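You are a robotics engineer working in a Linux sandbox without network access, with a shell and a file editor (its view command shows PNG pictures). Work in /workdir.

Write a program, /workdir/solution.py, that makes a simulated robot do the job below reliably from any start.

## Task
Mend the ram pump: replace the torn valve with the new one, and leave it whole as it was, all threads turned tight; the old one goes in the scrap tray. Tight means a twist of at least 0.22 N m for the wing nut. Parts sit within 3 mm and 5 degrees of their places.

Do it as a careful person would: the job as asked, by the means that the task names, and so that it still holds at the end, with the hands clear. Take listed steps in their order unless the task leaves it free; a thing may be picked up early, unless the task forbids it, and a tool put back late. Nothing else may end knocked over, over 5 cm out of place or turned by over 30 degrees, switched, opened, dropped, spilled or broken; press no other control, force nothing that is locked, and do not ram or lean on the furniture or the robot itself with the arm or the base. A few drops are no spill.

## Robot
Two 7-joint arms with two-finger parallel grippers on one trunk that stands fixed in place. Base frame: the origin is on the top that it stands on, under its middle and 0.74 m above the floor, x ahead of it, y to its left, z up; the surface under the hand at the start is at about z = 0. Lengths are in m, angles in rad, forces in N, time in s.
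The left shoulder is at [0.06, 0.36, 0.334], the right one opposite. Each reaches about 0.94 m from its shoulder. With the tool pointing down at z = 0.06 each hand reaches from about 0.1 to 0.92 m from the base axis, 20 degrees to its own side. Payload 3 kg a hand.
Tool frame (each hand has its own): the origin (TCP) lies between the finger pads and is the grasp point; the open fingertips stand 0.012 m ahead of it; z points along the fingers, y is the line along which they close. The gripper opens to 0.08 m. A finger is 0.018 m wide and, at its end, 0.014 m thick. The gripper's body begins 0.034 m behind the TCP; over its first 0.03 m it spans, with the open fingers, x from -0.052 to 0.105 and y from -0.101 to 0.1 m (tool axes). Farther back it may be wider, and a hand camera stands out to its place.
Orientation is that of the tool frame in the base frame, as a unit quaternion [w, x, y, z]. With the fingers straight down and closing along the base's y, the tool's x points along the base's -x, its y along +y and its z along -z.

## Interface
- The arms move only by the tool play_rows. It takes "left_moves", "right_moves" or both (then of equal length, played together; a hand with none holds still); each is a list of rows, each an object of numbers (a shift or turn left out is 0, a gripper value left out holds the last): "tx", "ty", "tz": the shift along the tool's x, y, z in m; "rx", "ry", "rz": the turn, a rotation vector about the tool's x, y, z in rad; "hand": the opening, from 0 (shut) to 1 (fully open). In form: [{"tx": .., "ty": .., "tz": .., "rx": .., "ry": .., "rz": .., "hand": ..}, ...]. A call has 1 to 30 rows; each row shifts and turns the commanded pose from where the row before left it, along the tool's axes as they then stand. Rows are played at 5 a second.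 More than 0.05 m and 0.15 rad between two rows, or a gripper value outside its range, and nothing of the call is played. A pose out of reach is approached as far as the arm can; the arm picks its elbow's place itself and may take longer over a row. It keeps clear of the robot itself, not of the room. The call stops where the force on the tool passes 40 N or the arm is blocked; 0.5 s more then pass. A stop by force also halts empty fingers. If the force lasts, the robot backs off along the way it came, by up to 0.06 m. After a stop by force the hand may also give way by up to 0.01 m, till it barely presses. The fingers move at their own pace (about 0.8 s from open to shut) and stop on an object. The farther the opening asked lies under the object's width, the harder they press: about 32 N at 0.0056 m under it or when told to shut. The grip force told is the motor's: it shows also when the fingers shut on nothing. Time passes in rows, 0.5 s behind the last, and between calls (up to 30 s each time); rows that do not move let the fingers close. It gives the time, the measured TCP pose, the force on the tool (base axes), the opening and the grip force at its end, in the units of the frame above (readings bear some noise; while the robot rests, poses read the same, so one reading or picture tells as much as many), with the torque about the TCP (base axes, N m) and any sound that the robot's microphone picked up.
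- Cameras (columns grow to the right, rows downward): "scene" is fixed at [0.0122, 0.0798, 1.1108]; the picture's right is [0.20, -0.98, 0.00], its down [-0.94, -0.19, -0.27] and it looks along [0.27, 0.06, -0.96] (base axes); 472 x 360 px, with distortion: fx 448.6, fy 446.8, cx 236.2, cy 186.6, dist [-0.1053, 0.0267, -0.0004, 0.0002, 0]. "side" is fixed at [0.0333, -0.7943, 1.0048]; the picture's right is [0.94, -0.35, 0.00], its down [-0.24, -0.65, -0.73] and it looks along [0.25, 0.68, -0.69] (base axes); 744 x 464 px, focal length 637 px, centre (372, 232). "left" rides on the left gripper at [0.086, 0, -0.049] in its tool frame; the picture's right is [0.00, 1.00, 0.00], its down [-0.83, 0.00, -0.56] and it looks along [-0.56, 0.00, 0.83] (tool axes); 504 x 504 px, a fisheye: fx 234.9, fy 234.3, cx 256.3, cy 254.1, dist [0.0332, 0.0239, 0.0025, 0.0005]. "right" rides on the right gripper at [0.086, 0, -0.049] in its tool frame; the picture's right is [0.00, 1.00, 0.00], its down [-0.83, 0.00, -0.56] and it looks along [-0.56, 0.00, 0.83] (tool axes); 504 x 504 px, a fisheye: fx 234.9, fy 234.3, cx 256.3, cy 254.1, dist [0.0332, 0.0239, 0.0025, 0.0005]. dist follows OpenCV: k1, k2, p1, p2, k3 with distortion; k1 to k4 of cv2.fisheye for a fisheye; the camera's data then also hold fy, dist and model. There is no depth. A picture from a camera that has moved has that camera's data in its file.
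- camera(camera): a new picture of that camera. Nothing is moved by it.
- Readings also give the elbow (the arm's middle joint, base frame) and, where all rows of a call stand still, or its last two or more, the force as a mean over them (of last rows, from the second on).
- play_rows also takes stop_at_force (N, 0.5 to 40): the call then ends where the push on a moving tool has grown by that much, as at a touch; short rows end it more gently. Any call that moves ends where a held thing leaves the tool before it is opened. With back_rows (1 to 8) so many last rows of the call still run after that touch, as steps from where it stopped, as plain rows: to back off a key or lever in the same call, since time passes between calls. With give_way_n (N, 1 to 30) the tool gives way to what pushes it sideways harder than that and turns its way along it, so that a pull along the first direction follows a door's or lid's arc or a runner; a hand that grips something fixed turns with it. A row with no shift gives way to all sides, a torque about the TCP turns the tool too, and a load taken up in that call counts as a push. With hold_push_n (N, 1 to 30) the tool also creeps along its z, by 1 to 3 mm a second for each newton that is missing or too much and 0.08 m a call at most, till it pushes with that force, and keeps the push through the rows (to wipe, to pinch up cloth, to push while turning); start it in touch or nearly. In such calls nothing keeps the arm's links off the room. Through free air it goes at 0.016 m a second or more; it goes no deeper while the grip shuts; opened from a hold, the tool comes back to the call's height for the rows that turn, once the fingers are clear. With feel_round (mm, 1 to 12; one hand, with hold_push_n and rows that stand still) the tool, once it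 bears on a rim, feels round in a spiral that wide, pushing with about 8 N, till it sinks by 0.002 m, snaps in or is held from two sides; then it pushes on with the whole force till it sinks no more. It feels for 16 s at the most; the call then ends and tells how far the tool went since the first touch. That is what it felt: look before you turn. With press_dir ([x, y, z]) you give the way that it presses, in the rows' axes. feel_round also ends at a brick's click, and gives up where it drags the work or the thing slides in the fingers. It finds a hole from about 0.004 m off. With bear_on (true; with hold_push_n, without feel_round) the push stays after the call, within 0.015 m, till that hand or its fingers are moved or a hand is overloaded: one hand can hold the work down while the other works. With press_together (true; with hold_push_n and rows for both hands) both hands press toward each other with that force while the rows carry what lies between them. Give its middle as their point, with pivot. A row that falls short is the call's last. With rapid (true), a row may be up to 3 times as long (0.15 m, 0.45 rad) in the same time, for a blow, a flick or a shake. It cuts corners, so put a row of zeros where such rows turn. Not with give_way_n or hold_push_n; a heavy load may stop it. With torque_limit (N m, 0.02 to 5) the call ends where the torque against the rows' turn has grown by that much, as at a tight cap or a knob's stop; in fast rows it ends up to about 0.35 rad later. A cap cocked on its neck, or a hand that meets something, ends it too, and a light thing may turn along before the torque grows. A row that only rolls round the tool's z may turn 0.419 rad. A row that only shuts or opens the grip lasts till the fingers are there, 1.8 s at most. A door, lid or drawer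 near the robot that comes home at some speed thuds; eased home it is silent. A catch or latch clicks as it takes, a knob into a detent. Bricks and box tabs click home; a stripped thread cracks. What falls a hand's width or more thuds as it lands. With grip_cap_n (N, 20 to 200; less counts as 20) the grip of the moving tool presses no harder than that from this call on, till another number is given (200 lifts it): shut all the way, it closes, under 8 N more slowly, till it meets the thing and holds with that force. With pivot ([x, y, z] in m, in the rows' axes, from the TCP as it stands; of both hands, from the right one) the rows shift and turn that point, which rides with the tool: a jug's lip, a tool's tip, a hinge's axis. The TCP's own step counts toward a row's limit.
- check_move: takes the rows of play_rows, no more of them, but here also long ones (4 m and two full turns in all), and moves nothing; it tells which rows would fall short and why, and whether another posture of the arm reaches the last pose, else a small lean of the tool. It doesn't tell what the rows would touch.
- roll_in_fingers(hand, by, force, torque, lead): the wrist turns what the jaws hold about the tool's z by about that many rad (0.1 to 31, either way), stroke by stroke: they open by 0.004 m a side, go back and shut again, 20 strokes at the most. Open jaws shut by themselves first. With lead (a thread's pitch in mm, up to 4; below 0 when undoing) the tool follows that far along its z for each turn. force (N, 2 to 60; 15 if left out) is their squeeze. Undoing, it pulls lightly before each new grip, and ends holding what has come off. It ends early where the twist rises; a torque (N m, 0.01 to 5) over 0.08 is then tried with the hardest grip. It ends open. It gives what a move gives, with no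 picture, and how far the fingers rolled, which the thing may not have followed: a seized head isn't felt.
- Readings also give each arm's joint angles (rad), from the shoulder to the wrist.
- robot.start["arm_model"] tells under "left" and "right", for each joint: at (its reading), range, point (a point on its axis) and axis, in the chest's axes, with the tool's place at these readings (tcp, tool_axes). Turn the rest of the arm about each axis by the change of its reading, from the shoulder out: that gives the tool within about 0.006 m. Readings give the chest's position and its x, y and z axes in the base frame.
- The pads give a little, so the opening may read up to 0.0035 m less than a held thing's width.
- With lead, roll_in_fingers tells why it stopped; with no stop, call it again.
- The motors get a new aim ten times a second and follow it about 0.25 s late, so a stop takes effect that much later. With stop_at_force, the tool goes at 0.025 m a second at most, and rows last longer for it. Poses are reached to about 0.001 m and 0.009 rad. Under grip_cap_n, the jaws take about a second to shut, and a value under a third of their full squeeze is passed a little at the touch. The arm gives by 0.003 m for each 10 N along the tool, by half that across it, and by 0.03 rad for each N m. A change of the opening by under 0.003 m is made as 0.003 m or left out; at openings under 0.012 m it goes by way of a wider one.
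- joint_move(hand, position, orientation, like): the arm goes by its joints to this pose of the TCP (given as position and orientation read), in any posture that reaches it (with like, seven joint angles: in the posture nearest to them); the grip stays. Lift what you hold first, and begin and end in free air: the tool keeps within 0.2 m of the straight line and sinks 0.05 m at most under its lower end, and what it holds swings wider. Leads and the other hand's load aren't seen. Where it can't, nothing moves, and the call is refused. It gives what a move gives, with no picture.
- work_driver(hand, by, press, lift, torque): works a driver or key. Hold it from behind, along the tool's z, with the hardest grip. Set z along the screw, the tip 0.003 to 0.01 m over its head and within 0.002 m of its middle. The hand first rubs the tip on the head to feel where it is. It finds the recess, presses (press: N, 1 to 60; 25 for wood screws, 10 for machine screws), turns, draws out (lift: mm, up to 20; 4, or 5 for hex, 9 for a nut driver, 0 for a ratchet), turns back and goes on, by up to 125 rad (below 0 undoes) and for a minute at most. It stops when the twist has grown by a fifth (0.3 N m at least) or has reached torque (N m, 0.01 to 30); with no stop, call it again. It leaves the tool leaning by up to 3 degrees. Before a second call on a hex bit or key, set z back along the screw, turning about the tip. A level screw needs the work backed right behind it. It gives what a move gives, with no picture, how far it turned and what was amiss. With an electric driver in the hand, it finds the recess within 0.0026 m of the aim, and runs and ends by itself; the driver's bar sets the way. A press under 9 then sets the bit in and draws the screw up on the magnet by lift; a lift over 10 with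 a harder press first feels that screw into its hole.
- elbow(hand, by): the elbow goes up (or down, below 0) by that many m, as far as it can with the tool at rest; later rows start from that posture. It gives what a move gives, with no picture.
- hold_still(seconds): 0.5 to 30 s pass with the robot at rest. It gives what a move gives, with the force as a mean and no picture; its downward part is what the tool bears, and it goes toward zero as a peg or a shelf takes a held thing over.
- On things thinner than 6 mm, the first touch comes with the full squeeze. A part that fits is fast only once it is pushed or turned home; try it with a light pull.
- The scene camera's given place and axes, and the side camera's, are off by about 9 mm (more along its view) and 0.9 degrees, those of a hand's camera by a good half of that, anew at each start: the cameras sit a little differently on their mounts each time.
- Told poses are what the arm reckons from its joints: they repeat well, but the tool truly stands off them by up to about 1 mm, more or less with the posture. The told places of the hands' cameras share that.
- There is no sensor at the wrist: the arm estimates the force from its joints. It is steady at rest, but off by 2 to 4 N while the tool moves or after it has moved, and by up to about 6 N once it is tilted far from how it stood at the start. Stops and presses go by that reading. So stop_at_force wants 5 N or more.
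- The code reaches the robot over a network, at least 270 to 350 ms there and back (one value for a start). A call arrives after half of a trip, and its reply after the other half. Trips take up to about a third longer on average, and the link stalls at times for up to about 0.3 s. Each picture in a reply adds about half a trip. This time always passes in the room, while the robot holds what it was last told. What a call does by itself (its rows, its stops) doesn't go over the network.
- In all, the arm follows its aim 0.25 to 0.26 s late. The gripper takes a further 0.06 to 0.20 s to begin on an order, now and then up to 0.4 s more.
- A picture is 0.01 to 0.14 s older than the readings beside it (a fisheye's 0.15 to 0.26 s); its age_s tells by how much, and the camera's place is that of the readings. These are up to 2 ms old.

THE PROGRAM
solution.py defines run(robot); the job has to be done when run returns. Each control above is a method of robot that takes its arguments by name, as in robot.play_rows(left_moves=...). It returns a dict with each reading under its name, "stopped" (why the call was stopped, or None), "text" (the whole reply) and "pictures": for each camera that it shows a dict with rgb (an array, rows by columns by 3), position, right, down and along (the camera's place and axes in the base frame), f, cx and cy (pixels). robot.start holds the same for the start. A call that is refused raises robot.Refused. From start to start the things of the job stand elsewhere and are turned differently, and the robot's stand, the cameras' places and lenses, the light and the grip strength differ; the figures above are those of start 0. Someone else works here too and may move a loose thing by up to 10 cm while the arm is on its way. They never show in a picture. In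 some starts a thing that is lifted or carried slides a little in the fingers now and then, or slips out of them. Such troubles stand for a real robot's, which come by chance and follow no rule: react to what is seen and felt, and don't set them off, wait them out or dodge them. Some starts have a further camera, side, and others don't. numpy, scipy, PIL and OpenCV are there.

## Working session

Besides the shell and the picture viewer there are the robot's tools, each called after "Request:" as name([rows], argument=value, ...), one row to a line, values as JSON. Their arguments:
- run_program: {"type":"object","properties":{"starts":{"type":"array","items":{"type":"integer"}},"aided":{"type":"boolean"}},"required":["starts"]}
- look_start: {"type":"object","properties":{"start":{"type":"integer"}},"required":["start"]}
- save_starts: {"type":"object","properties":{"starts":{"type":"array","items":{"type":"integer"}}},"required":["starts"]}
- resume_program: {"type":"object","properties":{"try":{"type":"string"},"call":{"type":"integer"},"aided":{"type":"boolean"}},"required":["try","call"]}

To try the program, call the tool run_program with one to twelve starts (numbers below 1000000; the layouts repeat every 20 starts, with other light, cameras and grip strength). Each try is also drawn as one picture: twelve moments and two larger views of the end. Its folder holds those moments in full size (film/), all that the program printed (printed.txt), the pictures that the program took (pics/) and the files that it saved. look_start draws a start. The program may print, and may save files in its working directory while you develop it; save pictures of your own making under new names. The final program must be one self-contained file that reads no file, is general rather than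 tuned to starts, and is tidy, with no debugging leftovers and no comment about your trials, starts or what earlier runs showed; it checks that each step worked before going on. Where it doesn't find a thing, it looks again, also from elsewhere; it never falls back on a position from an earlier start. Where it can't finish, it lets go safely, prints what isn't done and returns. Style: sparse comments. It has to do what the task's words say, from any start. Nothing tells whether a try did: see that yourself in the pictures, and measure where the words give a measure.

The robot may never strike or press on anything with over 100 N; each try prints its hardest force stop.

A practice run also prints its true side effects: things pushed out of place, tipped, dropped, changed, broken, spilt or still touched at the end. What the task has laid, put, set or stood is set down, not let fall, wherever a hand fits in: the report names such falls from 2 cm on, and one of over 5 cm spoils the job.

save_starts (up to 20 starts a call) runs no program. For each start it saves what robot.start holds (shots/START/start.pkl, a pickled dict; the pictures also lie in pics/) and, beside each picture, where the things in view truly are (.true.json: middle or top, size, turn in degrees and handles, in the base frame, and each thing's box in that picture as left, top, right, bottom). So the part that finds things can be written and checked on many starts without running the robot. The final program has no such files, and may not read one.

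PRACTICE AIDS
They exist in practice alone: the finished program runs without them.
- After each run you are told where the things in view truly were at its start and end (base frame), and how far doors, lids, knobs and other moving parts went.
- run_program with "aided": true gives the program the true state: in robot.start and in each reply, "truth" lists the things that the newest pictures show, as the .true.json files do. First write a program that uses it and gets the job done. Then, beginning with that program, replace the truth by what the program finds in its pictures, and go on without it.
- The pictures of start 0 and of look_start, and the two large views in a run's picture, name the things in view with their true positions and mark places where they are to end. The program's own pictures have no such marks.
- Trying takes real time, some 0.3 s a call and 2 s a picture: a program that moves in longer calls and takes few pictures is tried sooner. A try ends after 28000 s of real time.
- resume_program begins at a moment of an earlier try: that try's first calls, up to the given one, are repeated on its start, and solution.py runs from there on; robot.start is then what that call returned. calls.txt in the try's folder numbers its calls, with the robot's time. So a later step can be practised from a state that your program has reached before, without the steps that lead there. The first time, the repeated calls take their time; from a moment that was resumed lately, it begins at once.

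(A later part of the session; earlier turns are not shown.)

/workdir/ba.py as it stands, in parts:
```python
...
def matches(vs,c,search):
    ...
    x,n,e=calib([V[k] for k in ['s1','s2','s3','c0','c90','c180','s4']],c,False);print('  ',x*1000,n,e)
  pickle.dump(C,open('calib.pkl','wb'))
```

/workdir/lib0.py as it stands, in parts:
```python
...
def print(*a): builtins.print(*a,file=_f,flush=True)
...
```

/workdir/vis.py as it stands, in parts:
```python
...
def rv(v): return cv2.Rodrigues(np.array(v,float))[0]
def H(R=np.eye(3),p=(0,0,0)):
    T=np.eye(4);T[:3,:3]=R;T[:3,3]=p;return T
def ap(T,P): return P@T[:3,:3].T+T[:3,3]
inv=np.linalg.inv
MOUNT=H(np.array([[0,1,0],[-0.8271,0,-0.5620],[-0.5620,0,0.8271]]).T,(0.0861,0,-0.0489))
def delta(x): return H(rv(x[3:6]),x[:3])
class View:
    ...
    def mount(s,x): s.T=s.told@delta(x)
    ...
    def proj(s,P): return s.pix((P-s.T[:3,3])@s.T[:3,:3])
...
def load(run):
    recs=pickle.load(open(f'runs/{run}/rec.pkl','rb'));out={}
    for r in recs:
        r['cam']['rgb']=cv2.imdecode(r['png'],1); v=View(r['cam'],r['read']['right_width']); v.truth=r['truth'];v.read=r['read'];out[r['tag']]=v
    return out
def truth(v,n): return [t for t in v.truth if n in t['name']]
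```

```bash
cd /workdir; cat > shp.py <<'E'
from vis import *
from scipy.spatial import ConvexHull
import json
def ring(r,z,x=0,y=0,n=32):
    a=np.arange(n)*2*np.pi/n
    return np.c_[x+r*np.cos(a),y+r*np.sin(a),np.full(n,z)]
def lathe(*prof,x=0,y=0,n=32): return np.vstack([ring(r,z,x,y,n) for r,z in prof])
def box(x,y,z): return np.array([(a,b,c) for a in x for b in y for c in z],float)
class Shape:
    def __init__(s,solids,marks=(),step=0.001,counts=None):
        s.solids=solids;s.planes=[];rows=[]
        for V in solids:
            h=ConvexHull(V);eq=h.equations
            s.planes.append(np.unique(eq.round(7),axis=0))
            for i,tri in enumerate(h.simplices):
                for k,j in enumerate(h.neighbors[i]):
                    cos=eq[i,:3]@eq[j,:3]
                    if j<i or cos>0.99999: continue
                    a,b=V[np.delete(tri,k)];L=np.linalg.norm(b-a);n=max(1,int(round(L/step)))
                    for t in (np.arange(n)+0.5)/n: rows.append(np.r_[a+t*(b-a),(b-a)/L,eq[i,:3],eq[j,:3],cos<0.8,L/n])
        for r,z,x,up in marks:
            n=max(12,int(2*np.pi*r/step))
            for p in ring(r,z,x,0,n): rows.append(np.r_[p,-p[1]/r,(p[0]-x)/r,0,0,0,up,0,0,up,1,2*np.pi*r/n])
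        s.rows=np.array(rows)
    def hides(s,P,eye):
        out=np.zeros(len(P),bool)
        for eq in s.planes:
            a=P@eq[:,:3].T+eq[:,3]+0.0002;b=eq[:,:3]@eye+eq[:,3]+0.0002
            with np.errstate(divide='ignore',invalid='ignore'): t=a/(a-b)
            lo=np.where((a>0)&(b<=0),t,0).max(1);hi=np.where((a<=0)&(b>0),t,1).min(1)
            out|=(lo<hi)&~((a>0)&(b>0)).any(1)
        return out
    def edges(s,eye):
        r=s.rows;d=eye-r[:,:3]
        a=(d*r[:,6:9]).sum(1)>0;b=(d*r[:,9:12]).sum(1)>0
        r=r[(a!=b)|(a&b&(r[:,12]>0))]
        r=r[~s.hides(r[:,:3],eye)]
        return r[:,:3],r[:,3:6],r[:,13]
def feat(v):
    if not hasattr(v,'ft'):
        f=np.sqrt(cv2.GaussianBlur(v.rgb.astype(np.float32),(0,0),0.7)/255+0.01)
        L=f.mean(2);v.ft=np.dstack([L,2.5*(f[...,0]-f[...,1]),2.5*(f[...,2]-(f[...,0]+f[...,1])/2)])
    return v.ft
def contour(v,shape,T,blockers=()):
    eye=ap(inv(T),v.T[:3,3]);P,D,L=shape.edges(eye);W=ap(T,P)
    keep=np.ones(len(P),bool)
    for sh,Tb in blockers:
        Ti=inv(Tb);keep&=~sh.hides(ap(Ti,W),ap(Ti,v.T[:3,3]))
    u=v.proj(W);t=(v.proj(W+D@T[:3,:3].T*1e-4)-u)*1e4;ln=np.linalg.norm(t,axis=1)+1e-9
    keep&=(np.hypot(*(u-v.c).T)<262)&(u.min(1)>6)&(u[:,0]<497)&(u[:,1]<405)
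    return P[keep],u[keep],(np.c_[-t[:,1],t[:,0]]/ln[:,None])[keep],np.minimum(ln*L,2.5)[keep]
def probe(v,u,n,R):
    s=np.arange(-2*R-3,2*R+4)*0.5
    xy=(u[:,None]+n[:,None]*s[None,:,None]).astype(np.float32)
    pr=cv2.remap(feat(v),xy[...,0],xy[...,1],cv2.INTER_CUBIC,borderMode=cv2.BORDER_REPLICATE)
    g=np.linalg.norm(pr[:,4:]-pr[:,:-4],axis=2);s=s[3:-3]
    l,m,r=g[:,:-2],g[:,1:-1],g[:,2:]
    sc=np.where((m>=l)&(m>r),np.minimum(m,0.12)*np.exp(-0.5*(s/(0.7*R))**2),0)
    k=sc.argmax(1);i=np.arange(len(u));l,m,r=l[i,k],m[i,k],r[i,k]
    off=s[k]+0.25*(r-l)/np.maximum(2*m-l-r,1e-6)*(sc[i,k]>0)
    return off,np.where(sc[i,k]>0,np.clip((m-0.02)/0.05,0,1),0)
def draw(v,items,box,sc):
    x,y,w,h=box;im=cv2.resize(np.clip(v.rgb[y:y+h,x:x+w,::-1]*1.3,0,255).astype(np.uint8),None,fx=sc,fy=sc,interpolation=cv2.INTER_CUBIC)
    for sh,T,bl in items:
        for p in (contour(v,sh,T,bl)[1]-[x,y]+0.5)*sc-0.5:
            if 0<=p[0]<w*sc-1 and 0<=p[1]<h*sc-1: im[int(p[1]):int(p[1])+2,int(p[0]):int(p[0])+2]=(255,255,0)
    return im
def pic(run,n,x=None,w=0.08,h='right'):
    p=json.load(open(f'runs/{run}/pics/{n:03d}_{h}.json'));p['rgb']=cv2.imread(f'runs/{run}/pics/{n:03d}_{h}.png')[...,::-1].copy()
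    v=View(p,w)
    if x is not None: v.mount(x)
    return v
def at(x,y,z,yaw=0): return H(rv([0,0,np.radians(yaw)]),(x,y,z))
CAL=pickle.load(open('calib.pkl','rb'))
E
cat > t1.py <<'E'
from shp import *
def fingers(w):
    a=w/2;S=[]
    for s in (1,-1):
        S+= [box((-.009,.009),(s*a,s*(a+.011)),(-.006,.012)),box((-.009,.009),(s*(a+.011),s*(a+.014)),(-.006,.012))]
    return Shape(S)
rows=[]
for s in (0,2,11):
    V=load(f'012_start{s}');r=[]
    for k,b in (('c0',(120,295,110,90)),('c0',(290,295,110,90)),('c90',(205,295,110,90))):
        v=V[k];v.mount(CAL[s]);r.append(draw(v,[(fingers(v.width),v.tool,())],b,4))
    rows.append(np.hstack(r))
cv2.imwrite('m0.png',np.vstack(rows))
E
python3 t1.py
```

```text
(no output)
```

View /workdir/m0.png

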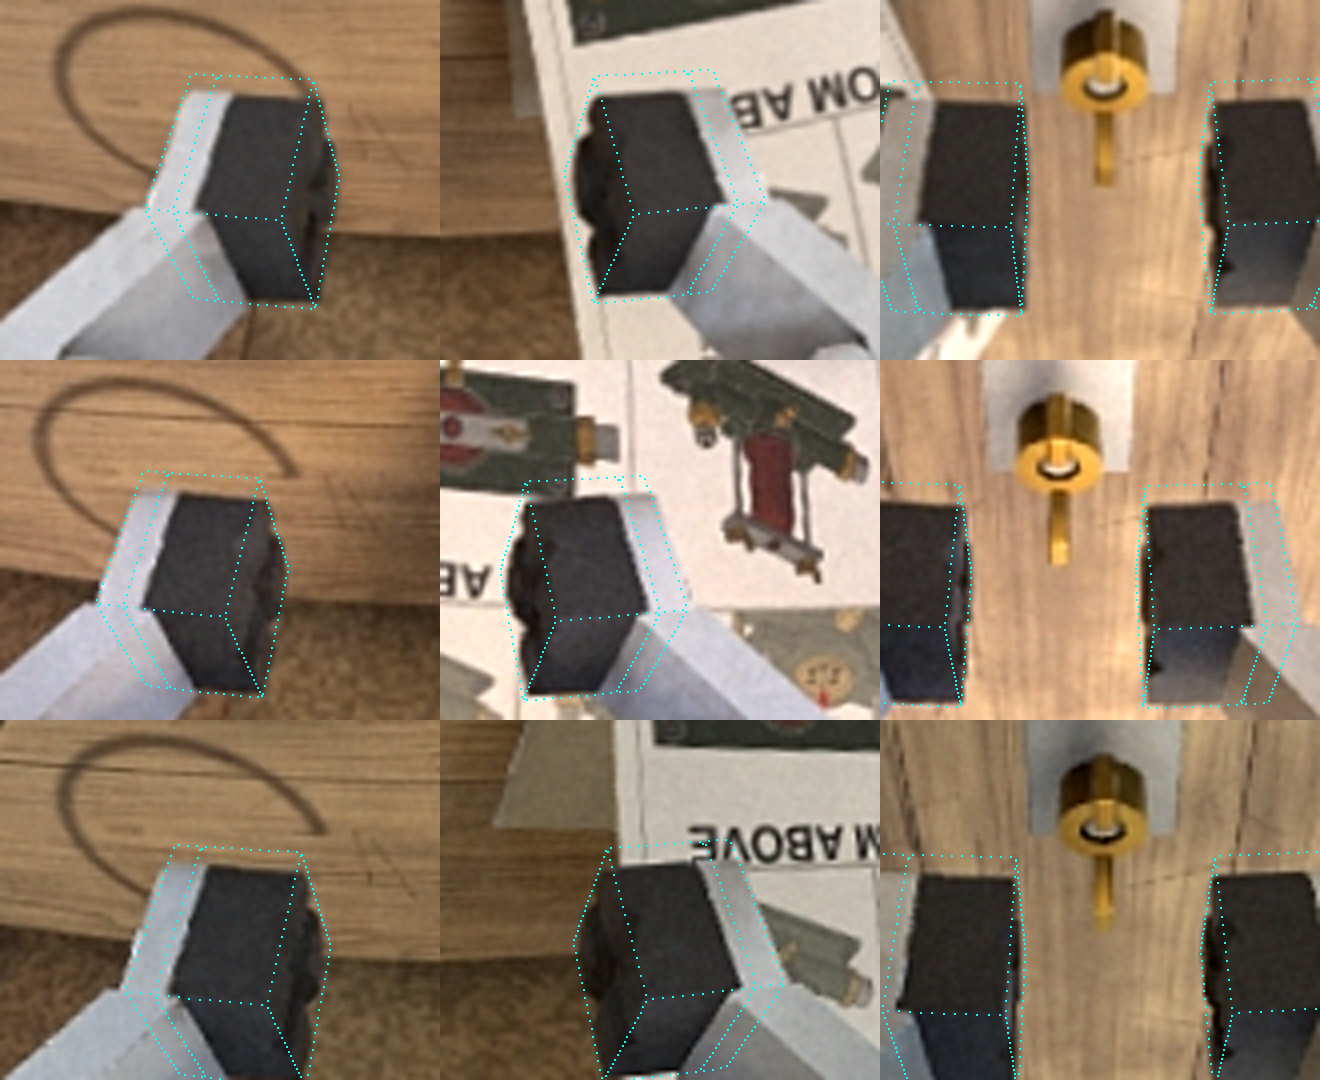

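```bash
cd /workdir; cat >> shp.py <<'E'
from scipy.spatial import cKDTree
def dimfit(scene,p0,radii=(4,3,2,2,1.5),prior=0.02):
    """scene(p)-> list of (view,shape,T,blockers); p in mm / deg"""
    p=np.array(p0,float)
    for R in radii:
        tg=[]
        for v,sh,T,bl in scene(p):
            P,u,n,L=contour(v,sh,T,bl);off,w=probe(v,u,n,R);k=w>0
            tg.append(((u+n*off[:,None])[k],n[k],np.sqrt(w*L)[k],u[k]))
        def res(p):
            out=[]
            for (v,sh,T,bl),(q,n,w,u0) in zip(scene(p),tg):
                P,u,m,L=contour(v,sh,T,bl)
                t=cKDTree(np.c_[u,3*(m[:,0]**2-m[:,1]**2),6*m[:,0]*m[:,1]]);d,i=t.query(np.c_[u0,3*(n[:,0]**2-n[:,1]**2),6*n[:,0]*n[:,1]])
                sg=np.sign((m[i]*n).sum(1));out.append(((q-u[i])*m[i]).sum(1)*sg)
            return np.concatenate(out)
        r=res(p);w0=np.concatenate([t[2] for t in tg])
        J=np.array([(res(p+0.1*e)-r)/0.1 for e in np.eye(len(p))]).T
        J[np.abs(J)>6]=0;d=np.zeros(len(p))
        for _ in range(8):
            e=r+J@d;w=w0**2/(1+(e/(0.3*R))**2)
            A=(J.T*w)@J+prior*np.eye(len(p));d=-np.linalg.solve(A,(J.T*w)@r+prior*(p-p0))
        p=p+d
    return p,np.median(np.abs(e))
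class Lines(Shape):
    def __init__(s,segs,step=0.0007):
        rows=[];s.planes=[]
        for a,b in segs:
            a,b=np.array(a),np.array(b);L=np.linalg.norm(b-a);n=12
            for t in (np.arange(n)+0.5)/n: rows.append(np.r_[a+t*(b-a),(b-a)/L,L/n])
        s.rows=np.array(rows)
    def edges(s,eye): return s.rows[:,:3],s.rows[:,3:6],s.rows[:,6]
E
cat > t2.py <<'E'
from shp import *
def fingers(w,p):
    a=w/2;S=[];p=np.array(p)/1000
    for s in (1,-1):
        S+=[((.009,s*(a+.003),p[0]),(.009,s*(a+.011),p[0])),((.009,s*(a+p[1]),.008),(.009,s*(a+p[2]),-.004)),((.007,s*(a+p[3]),-.006),(-.007,s*(a+p[4]),-.006)),((p[5],s*(a+.002),-.006),(p[5],s*(a+.007),-.006))]
    return Lines(S)
D={s:load(f'012_start{s}') for s in CAL}
for s in D:
    for v in D[s].values(): v.mount(CAL[s])
p,e=dimfit(lambda p:[(v,fingers(v.width,p),v.tool,()) for s in D for v in D[s].values()],[10,9.5,9,8.5,8.5,-8.5]);print(p,e)
for s in D:
    print(s,*dimfit(lambda d:[(v,fingers(v.width,p),v.tool@at(*d/1000),()) for v in D[s].values()],[0,0,0]),dimfit(lambda d:[(v,fingers(v.width,p),v.tool@at(*d/1000),()) for v in [D[s][k] for k in ('s1','s2','c0')]],[0,0,0])[0])
r=[]
for k,b in (('c0',(120,295,110,90)),('c0',(290,295,110,90)),('c90',(205,295,110,90))):
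    v=D[0][k];r.append(draw(v,[(fingers(v.width,p),v.tool,())],b,4))
cv2.imwrite('m0.png',np.hstack(r))
E
time python3 t2.py
```

```text
[ 9.1218  9.4763  9.64    8.4577  8.465  -8.109 ] 0.45763752670061614
0 [-0.5326  0.5273  0.5139] 0.15776771857968616 [-0.6106  0.5275  0.5996]
2 [-0.0958  0.4234  0.1313] 0.22131392854491658 [-0.2422  0.4382  0.2445]
7 [-0.4194  0.4138  0.0254] 0.2096624152728953 [-0.4756  0.4173  0.114 ]
9 [-0.882   0.3915  0.2212] 0.19426999820858046 [-0.9882  0.4001  0.3264]
11 [ 0.0745 -0.0609  0.1197] 0.2696865788873734 [ 0.0273 -0.0521  0.145 ]
13 [-1.0203  0.5382  0.4898] 0.2255072148903969 [-1.0862  0.5574  0.569 ]
real	0m6.362s
user	0m6.298s
sys	0m0.228s
```

View /workdir/m0.png

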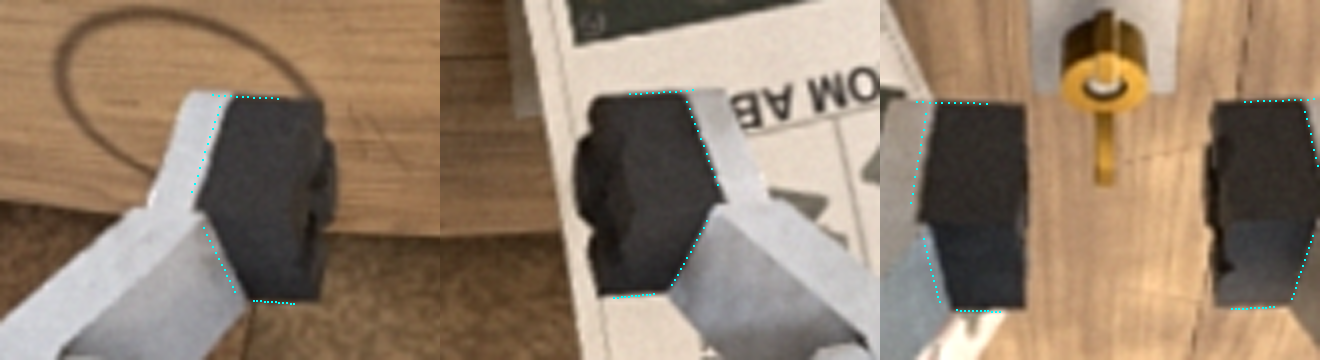

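```bash
cd /workdir; cat >> shp.py <<'E'
def flines(w):
    a=w/2;S=[]
    for s in (1,-1):
        S+=[((.009,s*(a+.003),.0093),(.009,s*(a+.011),.0093)),((.009,s*(a+.0095),.008),(.009,s*(a+.0096),-.004)),((.007,s*(a+.0085),-.006),(-.007,s*(a+.0085),-.006)),((-.0082,s*(a+.002),-.006),(-.0082,s*(a+.007),-.006))]
    return Lines(S)
def fsolid(w):
    a=w/2-0.0003;S=[]
    for s in (1,-1):
        S+=[box((-.0095,.0095),(s*a,s*(a+.0145)),(-.0065,.0115)),np.vstack([box((-.0095,.0095),(s*(a+.008),s*(a+.0145)),(-.006,)),box((-.011,.011),(s*(a+.016),s*(a+.027)),(-.03,))])]
    return Shape(S,step=1)
E
cat > t3.py <<'E'
from shp import *
from ba import matches
C={}
for s in CAL:
    V=load(f'012_start{s}');vs=list(V.values());x=CAL[s].copy();c=np.array(truth(V['c0'],'yoke')[0]['centre']);c[2]=0
    for v in vs: v.mount(x)
    M=matches(vs,c,4);I,J,A,B,W=[np.array(k) for k in zip(*M)];told=np.array([v.told for v in vs])
    for it in range(3):
        d,e=dimfit(lambda d:[(v,flines(v.width),v.tool@at(*d/1000),()) for v in vs],[0,0,0])
        x[:3]-=MOUNT[:3,:3].T@d/1000
        def f(y):
            x2=np.r_[x[:3],y];T=told@delta(x2);n=np.array([x2[7],x2[8],1])
            def hit(I,A):
                r=np.einsum('nij,nj->ni',T[I,:3,:3],A);o=T[I,:3,3]
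                return (o+r*((x2[6]-(o-c)@n)/(r@n))[:,None])[:,:2]
            return np.r_[np.einsum('nij,nj->ni',W,hit(I,A)-hit(J,B)).ravel()*1000,x2[7:]*300]
        r=least_squares(f,x[3:],loss='cauchy',f_scale=0.4,x_scale=0.001);x[3:]=r.x
        for v in vs: v.mount(x)
    print(s,x*1000,d,np.median(np.abs(r.fun)));C[s]=x
pickle.dump(C,open('calib2.pkl','wb'))
E
python3 t3.py
cat > t4.py <<'E'
from shp import *
CAL=pickle.load(open('calib2.pkl','rb'));x=CAL[0]
def nut(p):
    r0,r1,h,b,t,tip,zl,zt,ri,zi,zb=np.array(p)/1000
    W=[np.array([(s*r,y,z) for r,z in ((0.006,zb),(tip,zl),(tip,zt),(ri,zt),(0.006,zi)) for y in (-t,t)]) for s in (1,-1)]
    return Shape([lathe((r0,0),(r1,h))]+W,[(b,h,0,1),(b,0,0,-1)],0.0007)
N0=[8.5,7.5,12,4.2,1.6,20,13,21,13,10,2]
def pose(q): return H(rv(np.radians(q[3:6]))@rv([0,0,np.pi/2]),q[:3]/1000)
vs=[pic('002_start0',15,x),pic('002_start0',13,x),pic('002_start0',17,x),pic('002_start0',20,x)]
V=load('012_start0')
for k in ('c0','c90','c180','c-70','t2','t4'): V[k].mount(x);vs.append(V[k])
hand=[pic('005_start0',n,x,0.0393) for n in (112,115,117,119)]
F=fsolid(0.0393)
def scene(p):
    sh=nut(p[:11]);o=[]
    for v in vs: o.append((v,sh,at(*(np.array([370,65,192])+p[11:14])/1000,90),()))
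    for v in hand: o.append((v,sh,v.tool@H(np.diag([-1,1,-1]))@pose(np.r_[p[14:17]+[0,0,-6.3],p[17:20]]),[(F,v.tool)]))
    return o
p,e=dimfit(scene,N0+[0]*9,radii=(5,4,3,2,2,1.5));print(p,e)
S=scene(p);r=[]
for i in (0,3,5,10,12,13):
    v,sh,T,bl=S[i];u=v.proj(ap(T,np.array([0,0,0.011]))).astype(int)
    r.append(draw(v,[(sh,T,bl)],(u[0]-55,u[1]-35,110,70),4))
cv2.imwrite('m0.png',np.vstack([np.hstack(r[:3]),np.hstack(r[3:])]))
E
time python3 t4.py
```

```text
0 [-3.546   3.7418 -3.9475  2.5635  0.9576  3.2383 -0.258   0.7302  0.6902] [-0.0085  0.0119 -0.0103] 0.3358570830554962
2 [ 1.3396 -1.5475 -5.6755  2.8127 19.2367 -5.079   0.0863 -1.8377  0.9028] [-0.0041  0.0093 -0.0053] 0.3198822809293555
7 [ 4.9229  3.799  -1.1569 -0.9064  1.1658 -0.0332 -0.0146  1.1914 -2.4088] [-0.0093  0.0162 -0.0114] 0.34687785886461286
9 [ 0.2129  3.2686 -3.0466  0.073   0.5527  3.0693 -0.388   0.1701  0.0869] [-0.0138  0.0163 -0.0231] 0.3661131740960352
11 [-2.3146 -0.5037  2.4002 -0.9357 -4.2446  3.361  -0.364   2.1697  0.6633] [ 0.0012 -0.0014  0.0013] 0.3377155195734782
13 [ 1.6606 -0.886  -4.5263  2.5017  6.9373  4.4883  0.0344 -0.227  -2.1419] [-0.0168  0.0169 -0.0238] 0.42470843657791557
[ 7.7507  8.4456 11.3674  3.514   1.612  19.6726 11.1774 21.3481 12.3128  8.9675  2.3715 -0.4702 -0.6394 -1.0745  1.9445  0.1082 -1.7992 -3.3457  0.9235 -6.8027] 0.42226802191787005
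real	0m4.517s
user	0m5.226s
sys	0m0.082s
```

View /workdir/m0.png

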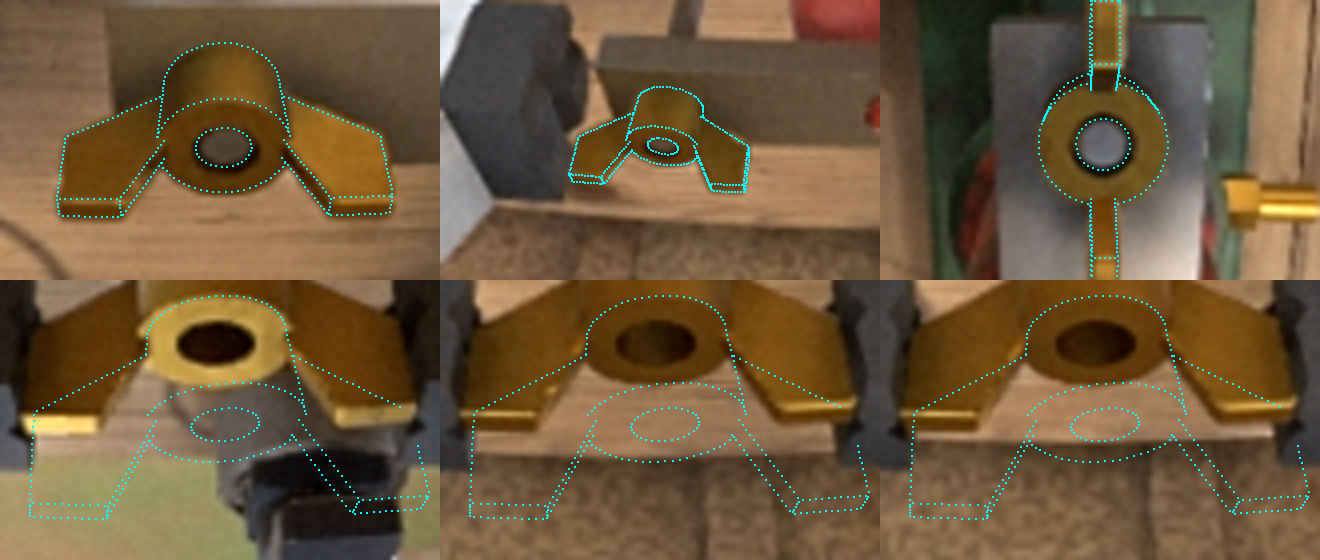

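```bash
cd /workdir; sed -i 's/\[0,0,-6.3\]/[0,0,-16.3]/' t4.py; cat >> t4.py <<'E'
rows=r[3:]
def show(S,idx,z,hw=(55,35),sc=4):
    for i in idx:
        v,sh,T,bl=S[i];u=v.proj(ap(T,np.array([0,0,z]))).astype(int)
        rows.append(cv2.resize(draw(v,[(sh,T,bl)],(u[0]-hw[0],u[1]-hw[1],2*hw[0],2*hw[1]),sc),(440,280),interpolation=cv2.INTER_AREA))
FL=H(np.diag([-1,1,-1]))
def valve(p):
    R,t,r,h,b=np.array(p)/1000
    return Shape([lathe((R,0),(R,t)),lathe((r,t),(r,h))],[(b,h,0,1),(b,0,0,-1)],0.0007)
vs=[pic('002_start0',n,x) for n in (22,24,27,29)];hand=[pic('009_start0',n,x,0.0102) for n in (264,267)];F=fsolid(0.0102)
def scene(p):
    sh=valve(p[:5])
    return [(v,sh,at(*(np.array([263,118,0])+p[5:8])/1000),()) for v in vs]+[(v,sh,v.tool@FL@at(*(p[8:11]+[0,0,-21])/1000),[(F,v.tool)]) for v in hand]
p,e=dimfit(scene,[18,4,7.8,22,3.3]+[0]*6,radii=(5,4,3,2,2,1.5));print('valve',p,e);show(scene(p),(2,3,4),0.011,(66,42))
def yoke(p):
    L,W,h,d,r,R=np.array(p)/1000
    return Shape([box((-L,L),(-W,W),(0,h))],[(r,h,d,1),(r,h,-d,1),(R,h,0,1)])
vs=[pic('008_start0',n,x) for n in (209,)];hand=[pic('008_start0',n,x,0.0297) for n in (202,)];F=fsolid(0.0297)
def scene(p):
    sh=yoke(np.r_[70,15,10,p[:3]])
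    return [(v,sh,at(*(np.array([171,50,0])+p[3:6])/1000,90+p[6]),()) for v in vs]+[(v,sh,v.tool@FL@H(rv(np.radians(p[10:13])),(p[7:10]+[0,0,-13.7])/1000),[(F,v.tool)]) for v in hand]
p,e=dimfit(scene,[55,5,9.5]+[0]*10,radii=(5,4,3,2,2,1.5));print('yoke',p,e);show(scene(p),(0,1),0.01,(176,112),2)
def dome(p):
    R,t,r,h,r1,r2,r3,k,k2=np.array(p)/1000
    return Shape([lathe((R,0),(R,t)),lathe((r,t),(r,h),(r1,0.102),(r2,0.108),(r3,0.112)),lathe((k,0.112),(k,0.122),(k2,0.124))],step=0.0015)
vs=[pic('008_start0',n,x) for n in (213,215)];hand=[pic('008_start0',n,x,0.057) for n in (220,222)];F=fsolid(0.057);v3=pic('008_start0',230,x)
def scene(p):
    sh=dome(p[:9])
    return [(v,sh,at(*(np.array([370,120,70])+p[9:12])/1000),()) for v in vs]+[(v,sh,v.tool@FL@H(rv(np.radians(np.r_[p[15:17],0])),(p[12:15]+[0,0,-95.5])/1000),[(F,v.tool)]) for v in hand]+[(v3,sh,at(*(np.array([200,-102,0])+np.r_[p[17:19],0])/1000),())]
p,e=dimfit(scene,[35,8,29,94,27,21,12,9,7.5]+[0]*10,radii=(5,4,3,2,2,1.5));print('dome',p,e);show(scene(p),(0,2,4),0.07,(187,119),2)
def seat(p):
    R,t,r,h,ri,pr,ph=np.array(p)/1000
    return Shape([lathe((R,-t),(R,0)),lathe((r,0),(r,h)),lathe((pr,0),(pr,ph-0.002),(pr*0.5,ph))],[(ri,h,0,1)])
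vs=[pic('009_start0',n,x) for n in (264,)]+[pic('008_start0',n,x) for n in (233,235,239,241)]
def scene(p):
    sh=seat(p[:7]);return [(v,sh,at(*(np.array([370,120,70])+np.r_[p[7:9],0])/1000),()) for v in vs]
p,e=dimfit(scene,[41,10,24,5,20,3,24]+[0]*2,radii=(5,4,3,2,2,1.5));print('seat',p,e);show(scene(p),(0,),0.0,(110,70),3)
cv2.imwrite('m0.png',np.vstack([np.hstack(rows[i:i+3]) for i in range(0,12,3)]))
E
time python3 t4.py
```

```text
[ 7.9724  8.4569 10.9086  3.5982  1.5011 19.6701 10.5089 20.9124 12.3435  8.737   1.0078 -0.4541 -0.5952 -0.5871 -1.6037  0.0033  0.5955  0.3197  0.1606  1.9577] 0.3951471850187672
valve [18.0182  3.893   7.6002 21.119   3.089  -0.6873  0.016   1.0379 -0.2937 -0.8074  0.7714] 0.3734037992932199
yoke [54.8761  4.7548  9.5855 -0.8071 -0.447   0.91   -0.2968 -0.384  -0.0162  0.0358  0.4049  0.0845 -0.0086] 0.22083717682732018
dome [35.3199  5.263  28.7766 92.5772 26.1725 19.5494 12.6574  8.8223  6.9561 -0.5989 -0.0925 -0.6813 -0.8337 -0.398   1.3422 -0.2578 -0.55   -0.8668  0.2777] 0.47658290297526656
seat [39.9303 11.4958 25.6295  5.0404 21.2768  3.0477 24.5344 -0.6293 -0.1687] 0.4551462140588194
real	0m19.233s
user	0m19.820s
sys	0m0.116s
```

View /workdir/m0.png

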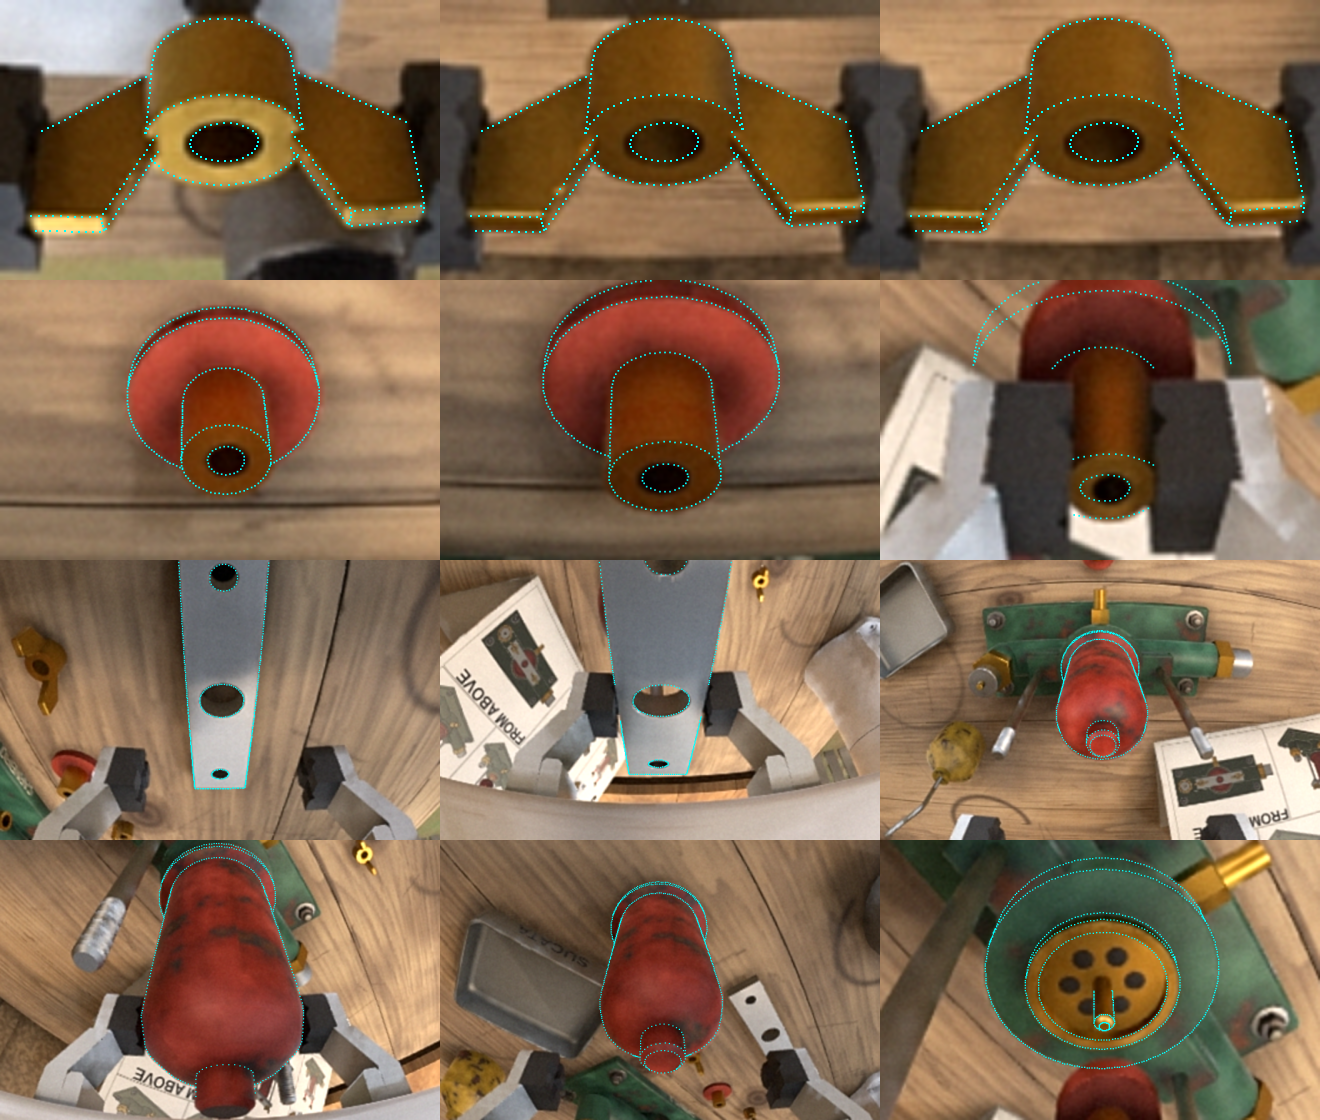

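```bash
cd /workdir && ls -la && cat lib0.py && cat vis.py
```

```text
total 5752
drwxr-xr-x  6 agent agent    4096 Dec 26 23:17 .
drwxr-xr-x 22 root  root     4096 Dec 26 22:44 ..
-rw-r--r--  1 agent agent    3151 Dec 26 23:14 ba.py
-rw-r--r--  1 agent agent     746 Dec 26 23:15 calib.pkl
-rw-r--r--  1 agent agent     746 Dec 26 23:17 calib2.pkl
-rw-r--r--  1 agent agent     676 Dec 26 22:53 crop.py
-rw-r--r--  1 agent agent    3421 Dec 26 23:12 lib0.py
-rw-r--r--  1 agent agent 1976609 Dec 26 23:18 m0.png
-rw-r--r--  1 agent agent 3815183 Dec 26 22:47 m1.png
-rw-r--r--  1 agent agent     555 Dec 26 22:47 mont.py
drwxr-xr-x  2 agent agent    4096 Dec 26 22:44 pics
drwxr-xr-x 17 agent agent    4096 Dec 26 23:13 runs
drwxr-xr-x 22 agent agent    4096 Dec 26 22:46 shots
-rw-r--r--  1 agent agent    5913 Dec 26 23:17 shp.py
-rw-r--r--  1 agent agent    4267 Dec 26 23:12 solution.py
drwxr-xr-x  3 agent agent    4096 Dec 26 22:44 start0
-rw-r--r--  1 agent agent     510 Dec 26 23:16 t1.py
-rw-r--r--  1 agent agent     981 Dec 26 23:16 t2.py
-rw-r--r--  1 agent agent    1014 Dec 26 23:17 t3.py
-rw-r--r--  1 agent agent    4048 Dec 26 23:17 t4.py
-rw-r--r--  1 agent agent     540 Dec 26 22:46 tab.py
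-rw-r--r--  1 agent agent     289 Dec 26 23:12 v0.py
-rw-r--r--  1 agent agent    2161 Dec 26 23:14 vis.py
import numpy as np, pickle
from scipy.spatial.transform import Rotation as Rot
def Rq(q): return Rot.from_quat([q[1],q[2],q[3],q[0]]).as_matrix()
DOWN=np.diag([-1.,1,-1])
def Rz(a): return Rot.from_rotvec([0,0,a]).as_matrix()
def Ry(a): return Rot.from_rotvec([0,a,0]).as_matrix()
def Rx(a): return Rot.from_rotvec([a,0,0]).as_matrix()
CAM=np.array([0.086,0,-0.049])
class Arm:
    def __init__(s,robot,h):
        s.r=robot; s.h=h; s.last=robot.start; s.n=0
    @property
    def p(s): return np.array(s.last[s.h+'_position'])
    @property
    def R(s): return Rq(s.last[s.h+'_orientation'])
    def rows(s,p0,R0,p,R,step=0.04,turn=0.14,hand=None):
        rv=Rot.from_matrix(R0.T@R).as_rotvec()
        n=max(1,int(np.ceil(max(np.linalg.norm(p-p0)/step,np.linalg.norm(rv)/turn))))
        out=[];Rc=R0
        for i in range(n):
            t=Rc.T@(p-p0)/n
            d=dict(tx=t[0],ty=t[1],tz=t[2],rx=rv[0]/n,ry=rv[1]/n,rz=rv[2]/n)
            d={k:float(v) for k,v in d.items()}
            if hand is not None: d['hand']=hand
            out.append(d); Rc=Rc@Rot.from_rotvec(rv/n).as_matrix()
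        return out
    def play(s,rows,**k):
        for i in range(0,len(rows),30):
            s.last=s.r.play_rows(**{s.h+'_moves':rows[i:i+30]},**k)
            if s.last['stopped']: print('STOPPED',s.last['stopped']); break
        return s.last
    def go(s,p,R=None,step=0.04,hand=None,**k):
        R=s.R if R is None else R
        r=s.play(s.rows(s.p,s.R,np.array(p,float),R,step,hand=hand),**k)
        s.say('go')
        return r
    def say(s,t):
        l=s.last;h=s.h
        print(t,l['clock'],l[h+'_position'],l[h+'_orientation'],'F',l[h+'_force'],'M',l[h+'_moment'],'w',l[h+'_width'],l[h+'_grip_force'],l[h+'_joint angles'])
    def pic(s):
        r=s.r.camera(camera=s.h); return r['pictures'][s.h]
    def short(s,t,name=None):
        l=s.last;h=s.h
        yaw=np.degrees(np.arctan2(-s.R[1,0],-s.R[0,0]))
        tr=[(x['name'],x['centre'],x['yaw'],x['tilt']) for x in l.get('truth',[]) if name and x['name'] in name and 'centre' in x]
        print(t,l['clock'],l[h+'_position'],'yaw %.1f'%yaw,'F',l[h+'_force'],'M',l[h+'_moment'],'w',l[h+'_width'],l[h+'_grip_force'],l['stopped'],tr, [k+str(l[k]) for k in l if 'sound' in k or 'heard' in k])
    def grip(s,w,n=1,**k):
        return s.play([dict(hand=w/0.08)]*n,**k)
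    def mv(s,p,R=None,step=0.04,hand=None,**k):
        R=s.R if R is None else R
        return s.play(s.rows(s.p,s.R,np.array(p,float),R,step,hand=hand),**k)
import builtins
_f=open('log.txt','w')
def print(*a): builtins.print(*a,file=_f,flush=True)
def nut(a,k=1): return [(t['centre'][2],t['yaw'],t['tilt']) for t in a.last['truth'] if t['name']=='wing nut'][k]
def extra(a): return [l for l in a.last['text'].split('\n') if not l.startswith(('left','right','chest','clock'))]
def yaw(a): return round(float(np.degrees(np.arctan2(-a.R[1,0],-a.R[0,0]))),1)
def T(a,n): return [(t['centre'],t['yaw'],t['tilt'],t['size'],t['foot_top_z']) for t in a.last['truth'] if n in t['name'] and 'centre' in t]
def Y(d): return Rz(np.radians(d))@DOWN
import cv2
REC=[]
def shot(a,tag):
    a.play([{}]*2)
    r=a.r.camera(camera=a.h); p=dict(r['pictures'][a.h]); rgb=p.pop('rgb')
    REC.append(dict(tag=tag,cam=p,png=cv2.imencode('.png',rgb)[1],truth=r.get('truth'),read={k:v for k,v in a.last.items() if k not in('pictures','text','truth')}))
    pickle.dump(REC,open('rec.pkl','wb'))
import pickle,numpy as np,cv2
from scipy.spatial.transform import Rotation as Rot
from scipy.optimize import least_squares
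np.set_printoptions(precision=4,suppress=True,linewidth=200)
def rv(v): return cv2.Rodrigues(np.array(v,float))[0]
def H(R=np.eye(3),p=(0,0,0)):
    T=np.eye(4);T[:3,:3]=R;T[:3,3]=p;return T
def ap(T,P): return P@T[:3,:3].T+T[:3,3]
inv=np.linalg.inv
MOUNT=H(np.array([[0,1,0],[-0.8271,0,-0.5620],[-0.5620,0,0.8271]]).T,(0.0861,0,-0.0489))
def delta(x): return H(rv(x[3:6]),x[:3])
class View:
    def __init__(s,p,width=0.08):
        s.rgb=p['rgb'];s.f=np.array([p['f'],p.get('fy',p['f'])]);s.c=np.array([p['cx'],p['cy']]);s.k=np.array(p['dist']);s.width=width
        U,_,Vt=np.linalg.svd(np.array([p['right'],p['down'],p['along']]).T)
        s.told=H(U@Vt,p['position']); s.tool=s.told@inv(MOUNT); s.T=s.told
    def mount(s,x): s.T=s.told@delta(x)
    def pix(s,Q):
        r=np.maximum(np.hypot(Q[...,0],Q[...,1]),1e-9);t=np.arctan2(r,Q[...,2]);t2=t*t;k=s.k
        d=t*(1+t2*(k[0]+t2*(k[1]+t2*(k[2]+t2*k[3]))))
        return Q[...,:2]*(d/r)[...,None]*s.f+s.c
    def proj(s,P): return s.pix((P-s.T[:3,3])@s.T[:3,:3])
    def rays_c(s,uv):
        m=(np.array(uv,float)-s.c)/s.f;d=np.maximum(np.linalg.norm(m,axis=-1),1e-9);t=d.copy();k=s.k
        for _ in range(12):
            t2=t*t;t=d/(1+t2*(k[0]+t2*(k[1]+t2*(k[2]+t2*k[3]))))
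        return np.concatenate([m*(np.sin(t)/d)[...,None],np.cos(t)[...,None]],-1)
    def hit(s,uv,z):
        r=s.rays_c(uv)@s.T[:3,:3].T;o=s.T[:3,3]
        return o+r*((z-o[2])/r[...,2])[...,None]
    def top(s,c,half,res,z=0,img=None):
        g=np.arange(-half,half,res);X,Y=np.meshgrid(c[0]+g,c[1]+g,indexing='ij')
        uv=s.proj(np.stack([X,Y,X*0+z],-1)).astype(np.float32)
        return cv2.remap(s.rgb if img is None else img,uv[...,0],uv[...,1],cv2.INTER_LINEAR),uv
def load(run):
    recs=pickle.load(open(f'runs/{run}/rec.pkl','rb'));out={}
    for r in recs:
        r['cam']['rgb']=cv2.imdecode(r['png'],1); v=View(r['cam'],r['read']['right_width']); v.truth=r['truth'];v.read=r['read'];out[r['tag']]=v
    return out
def truth(v,n): return [t for t in v.truth if n in t['name']]
```

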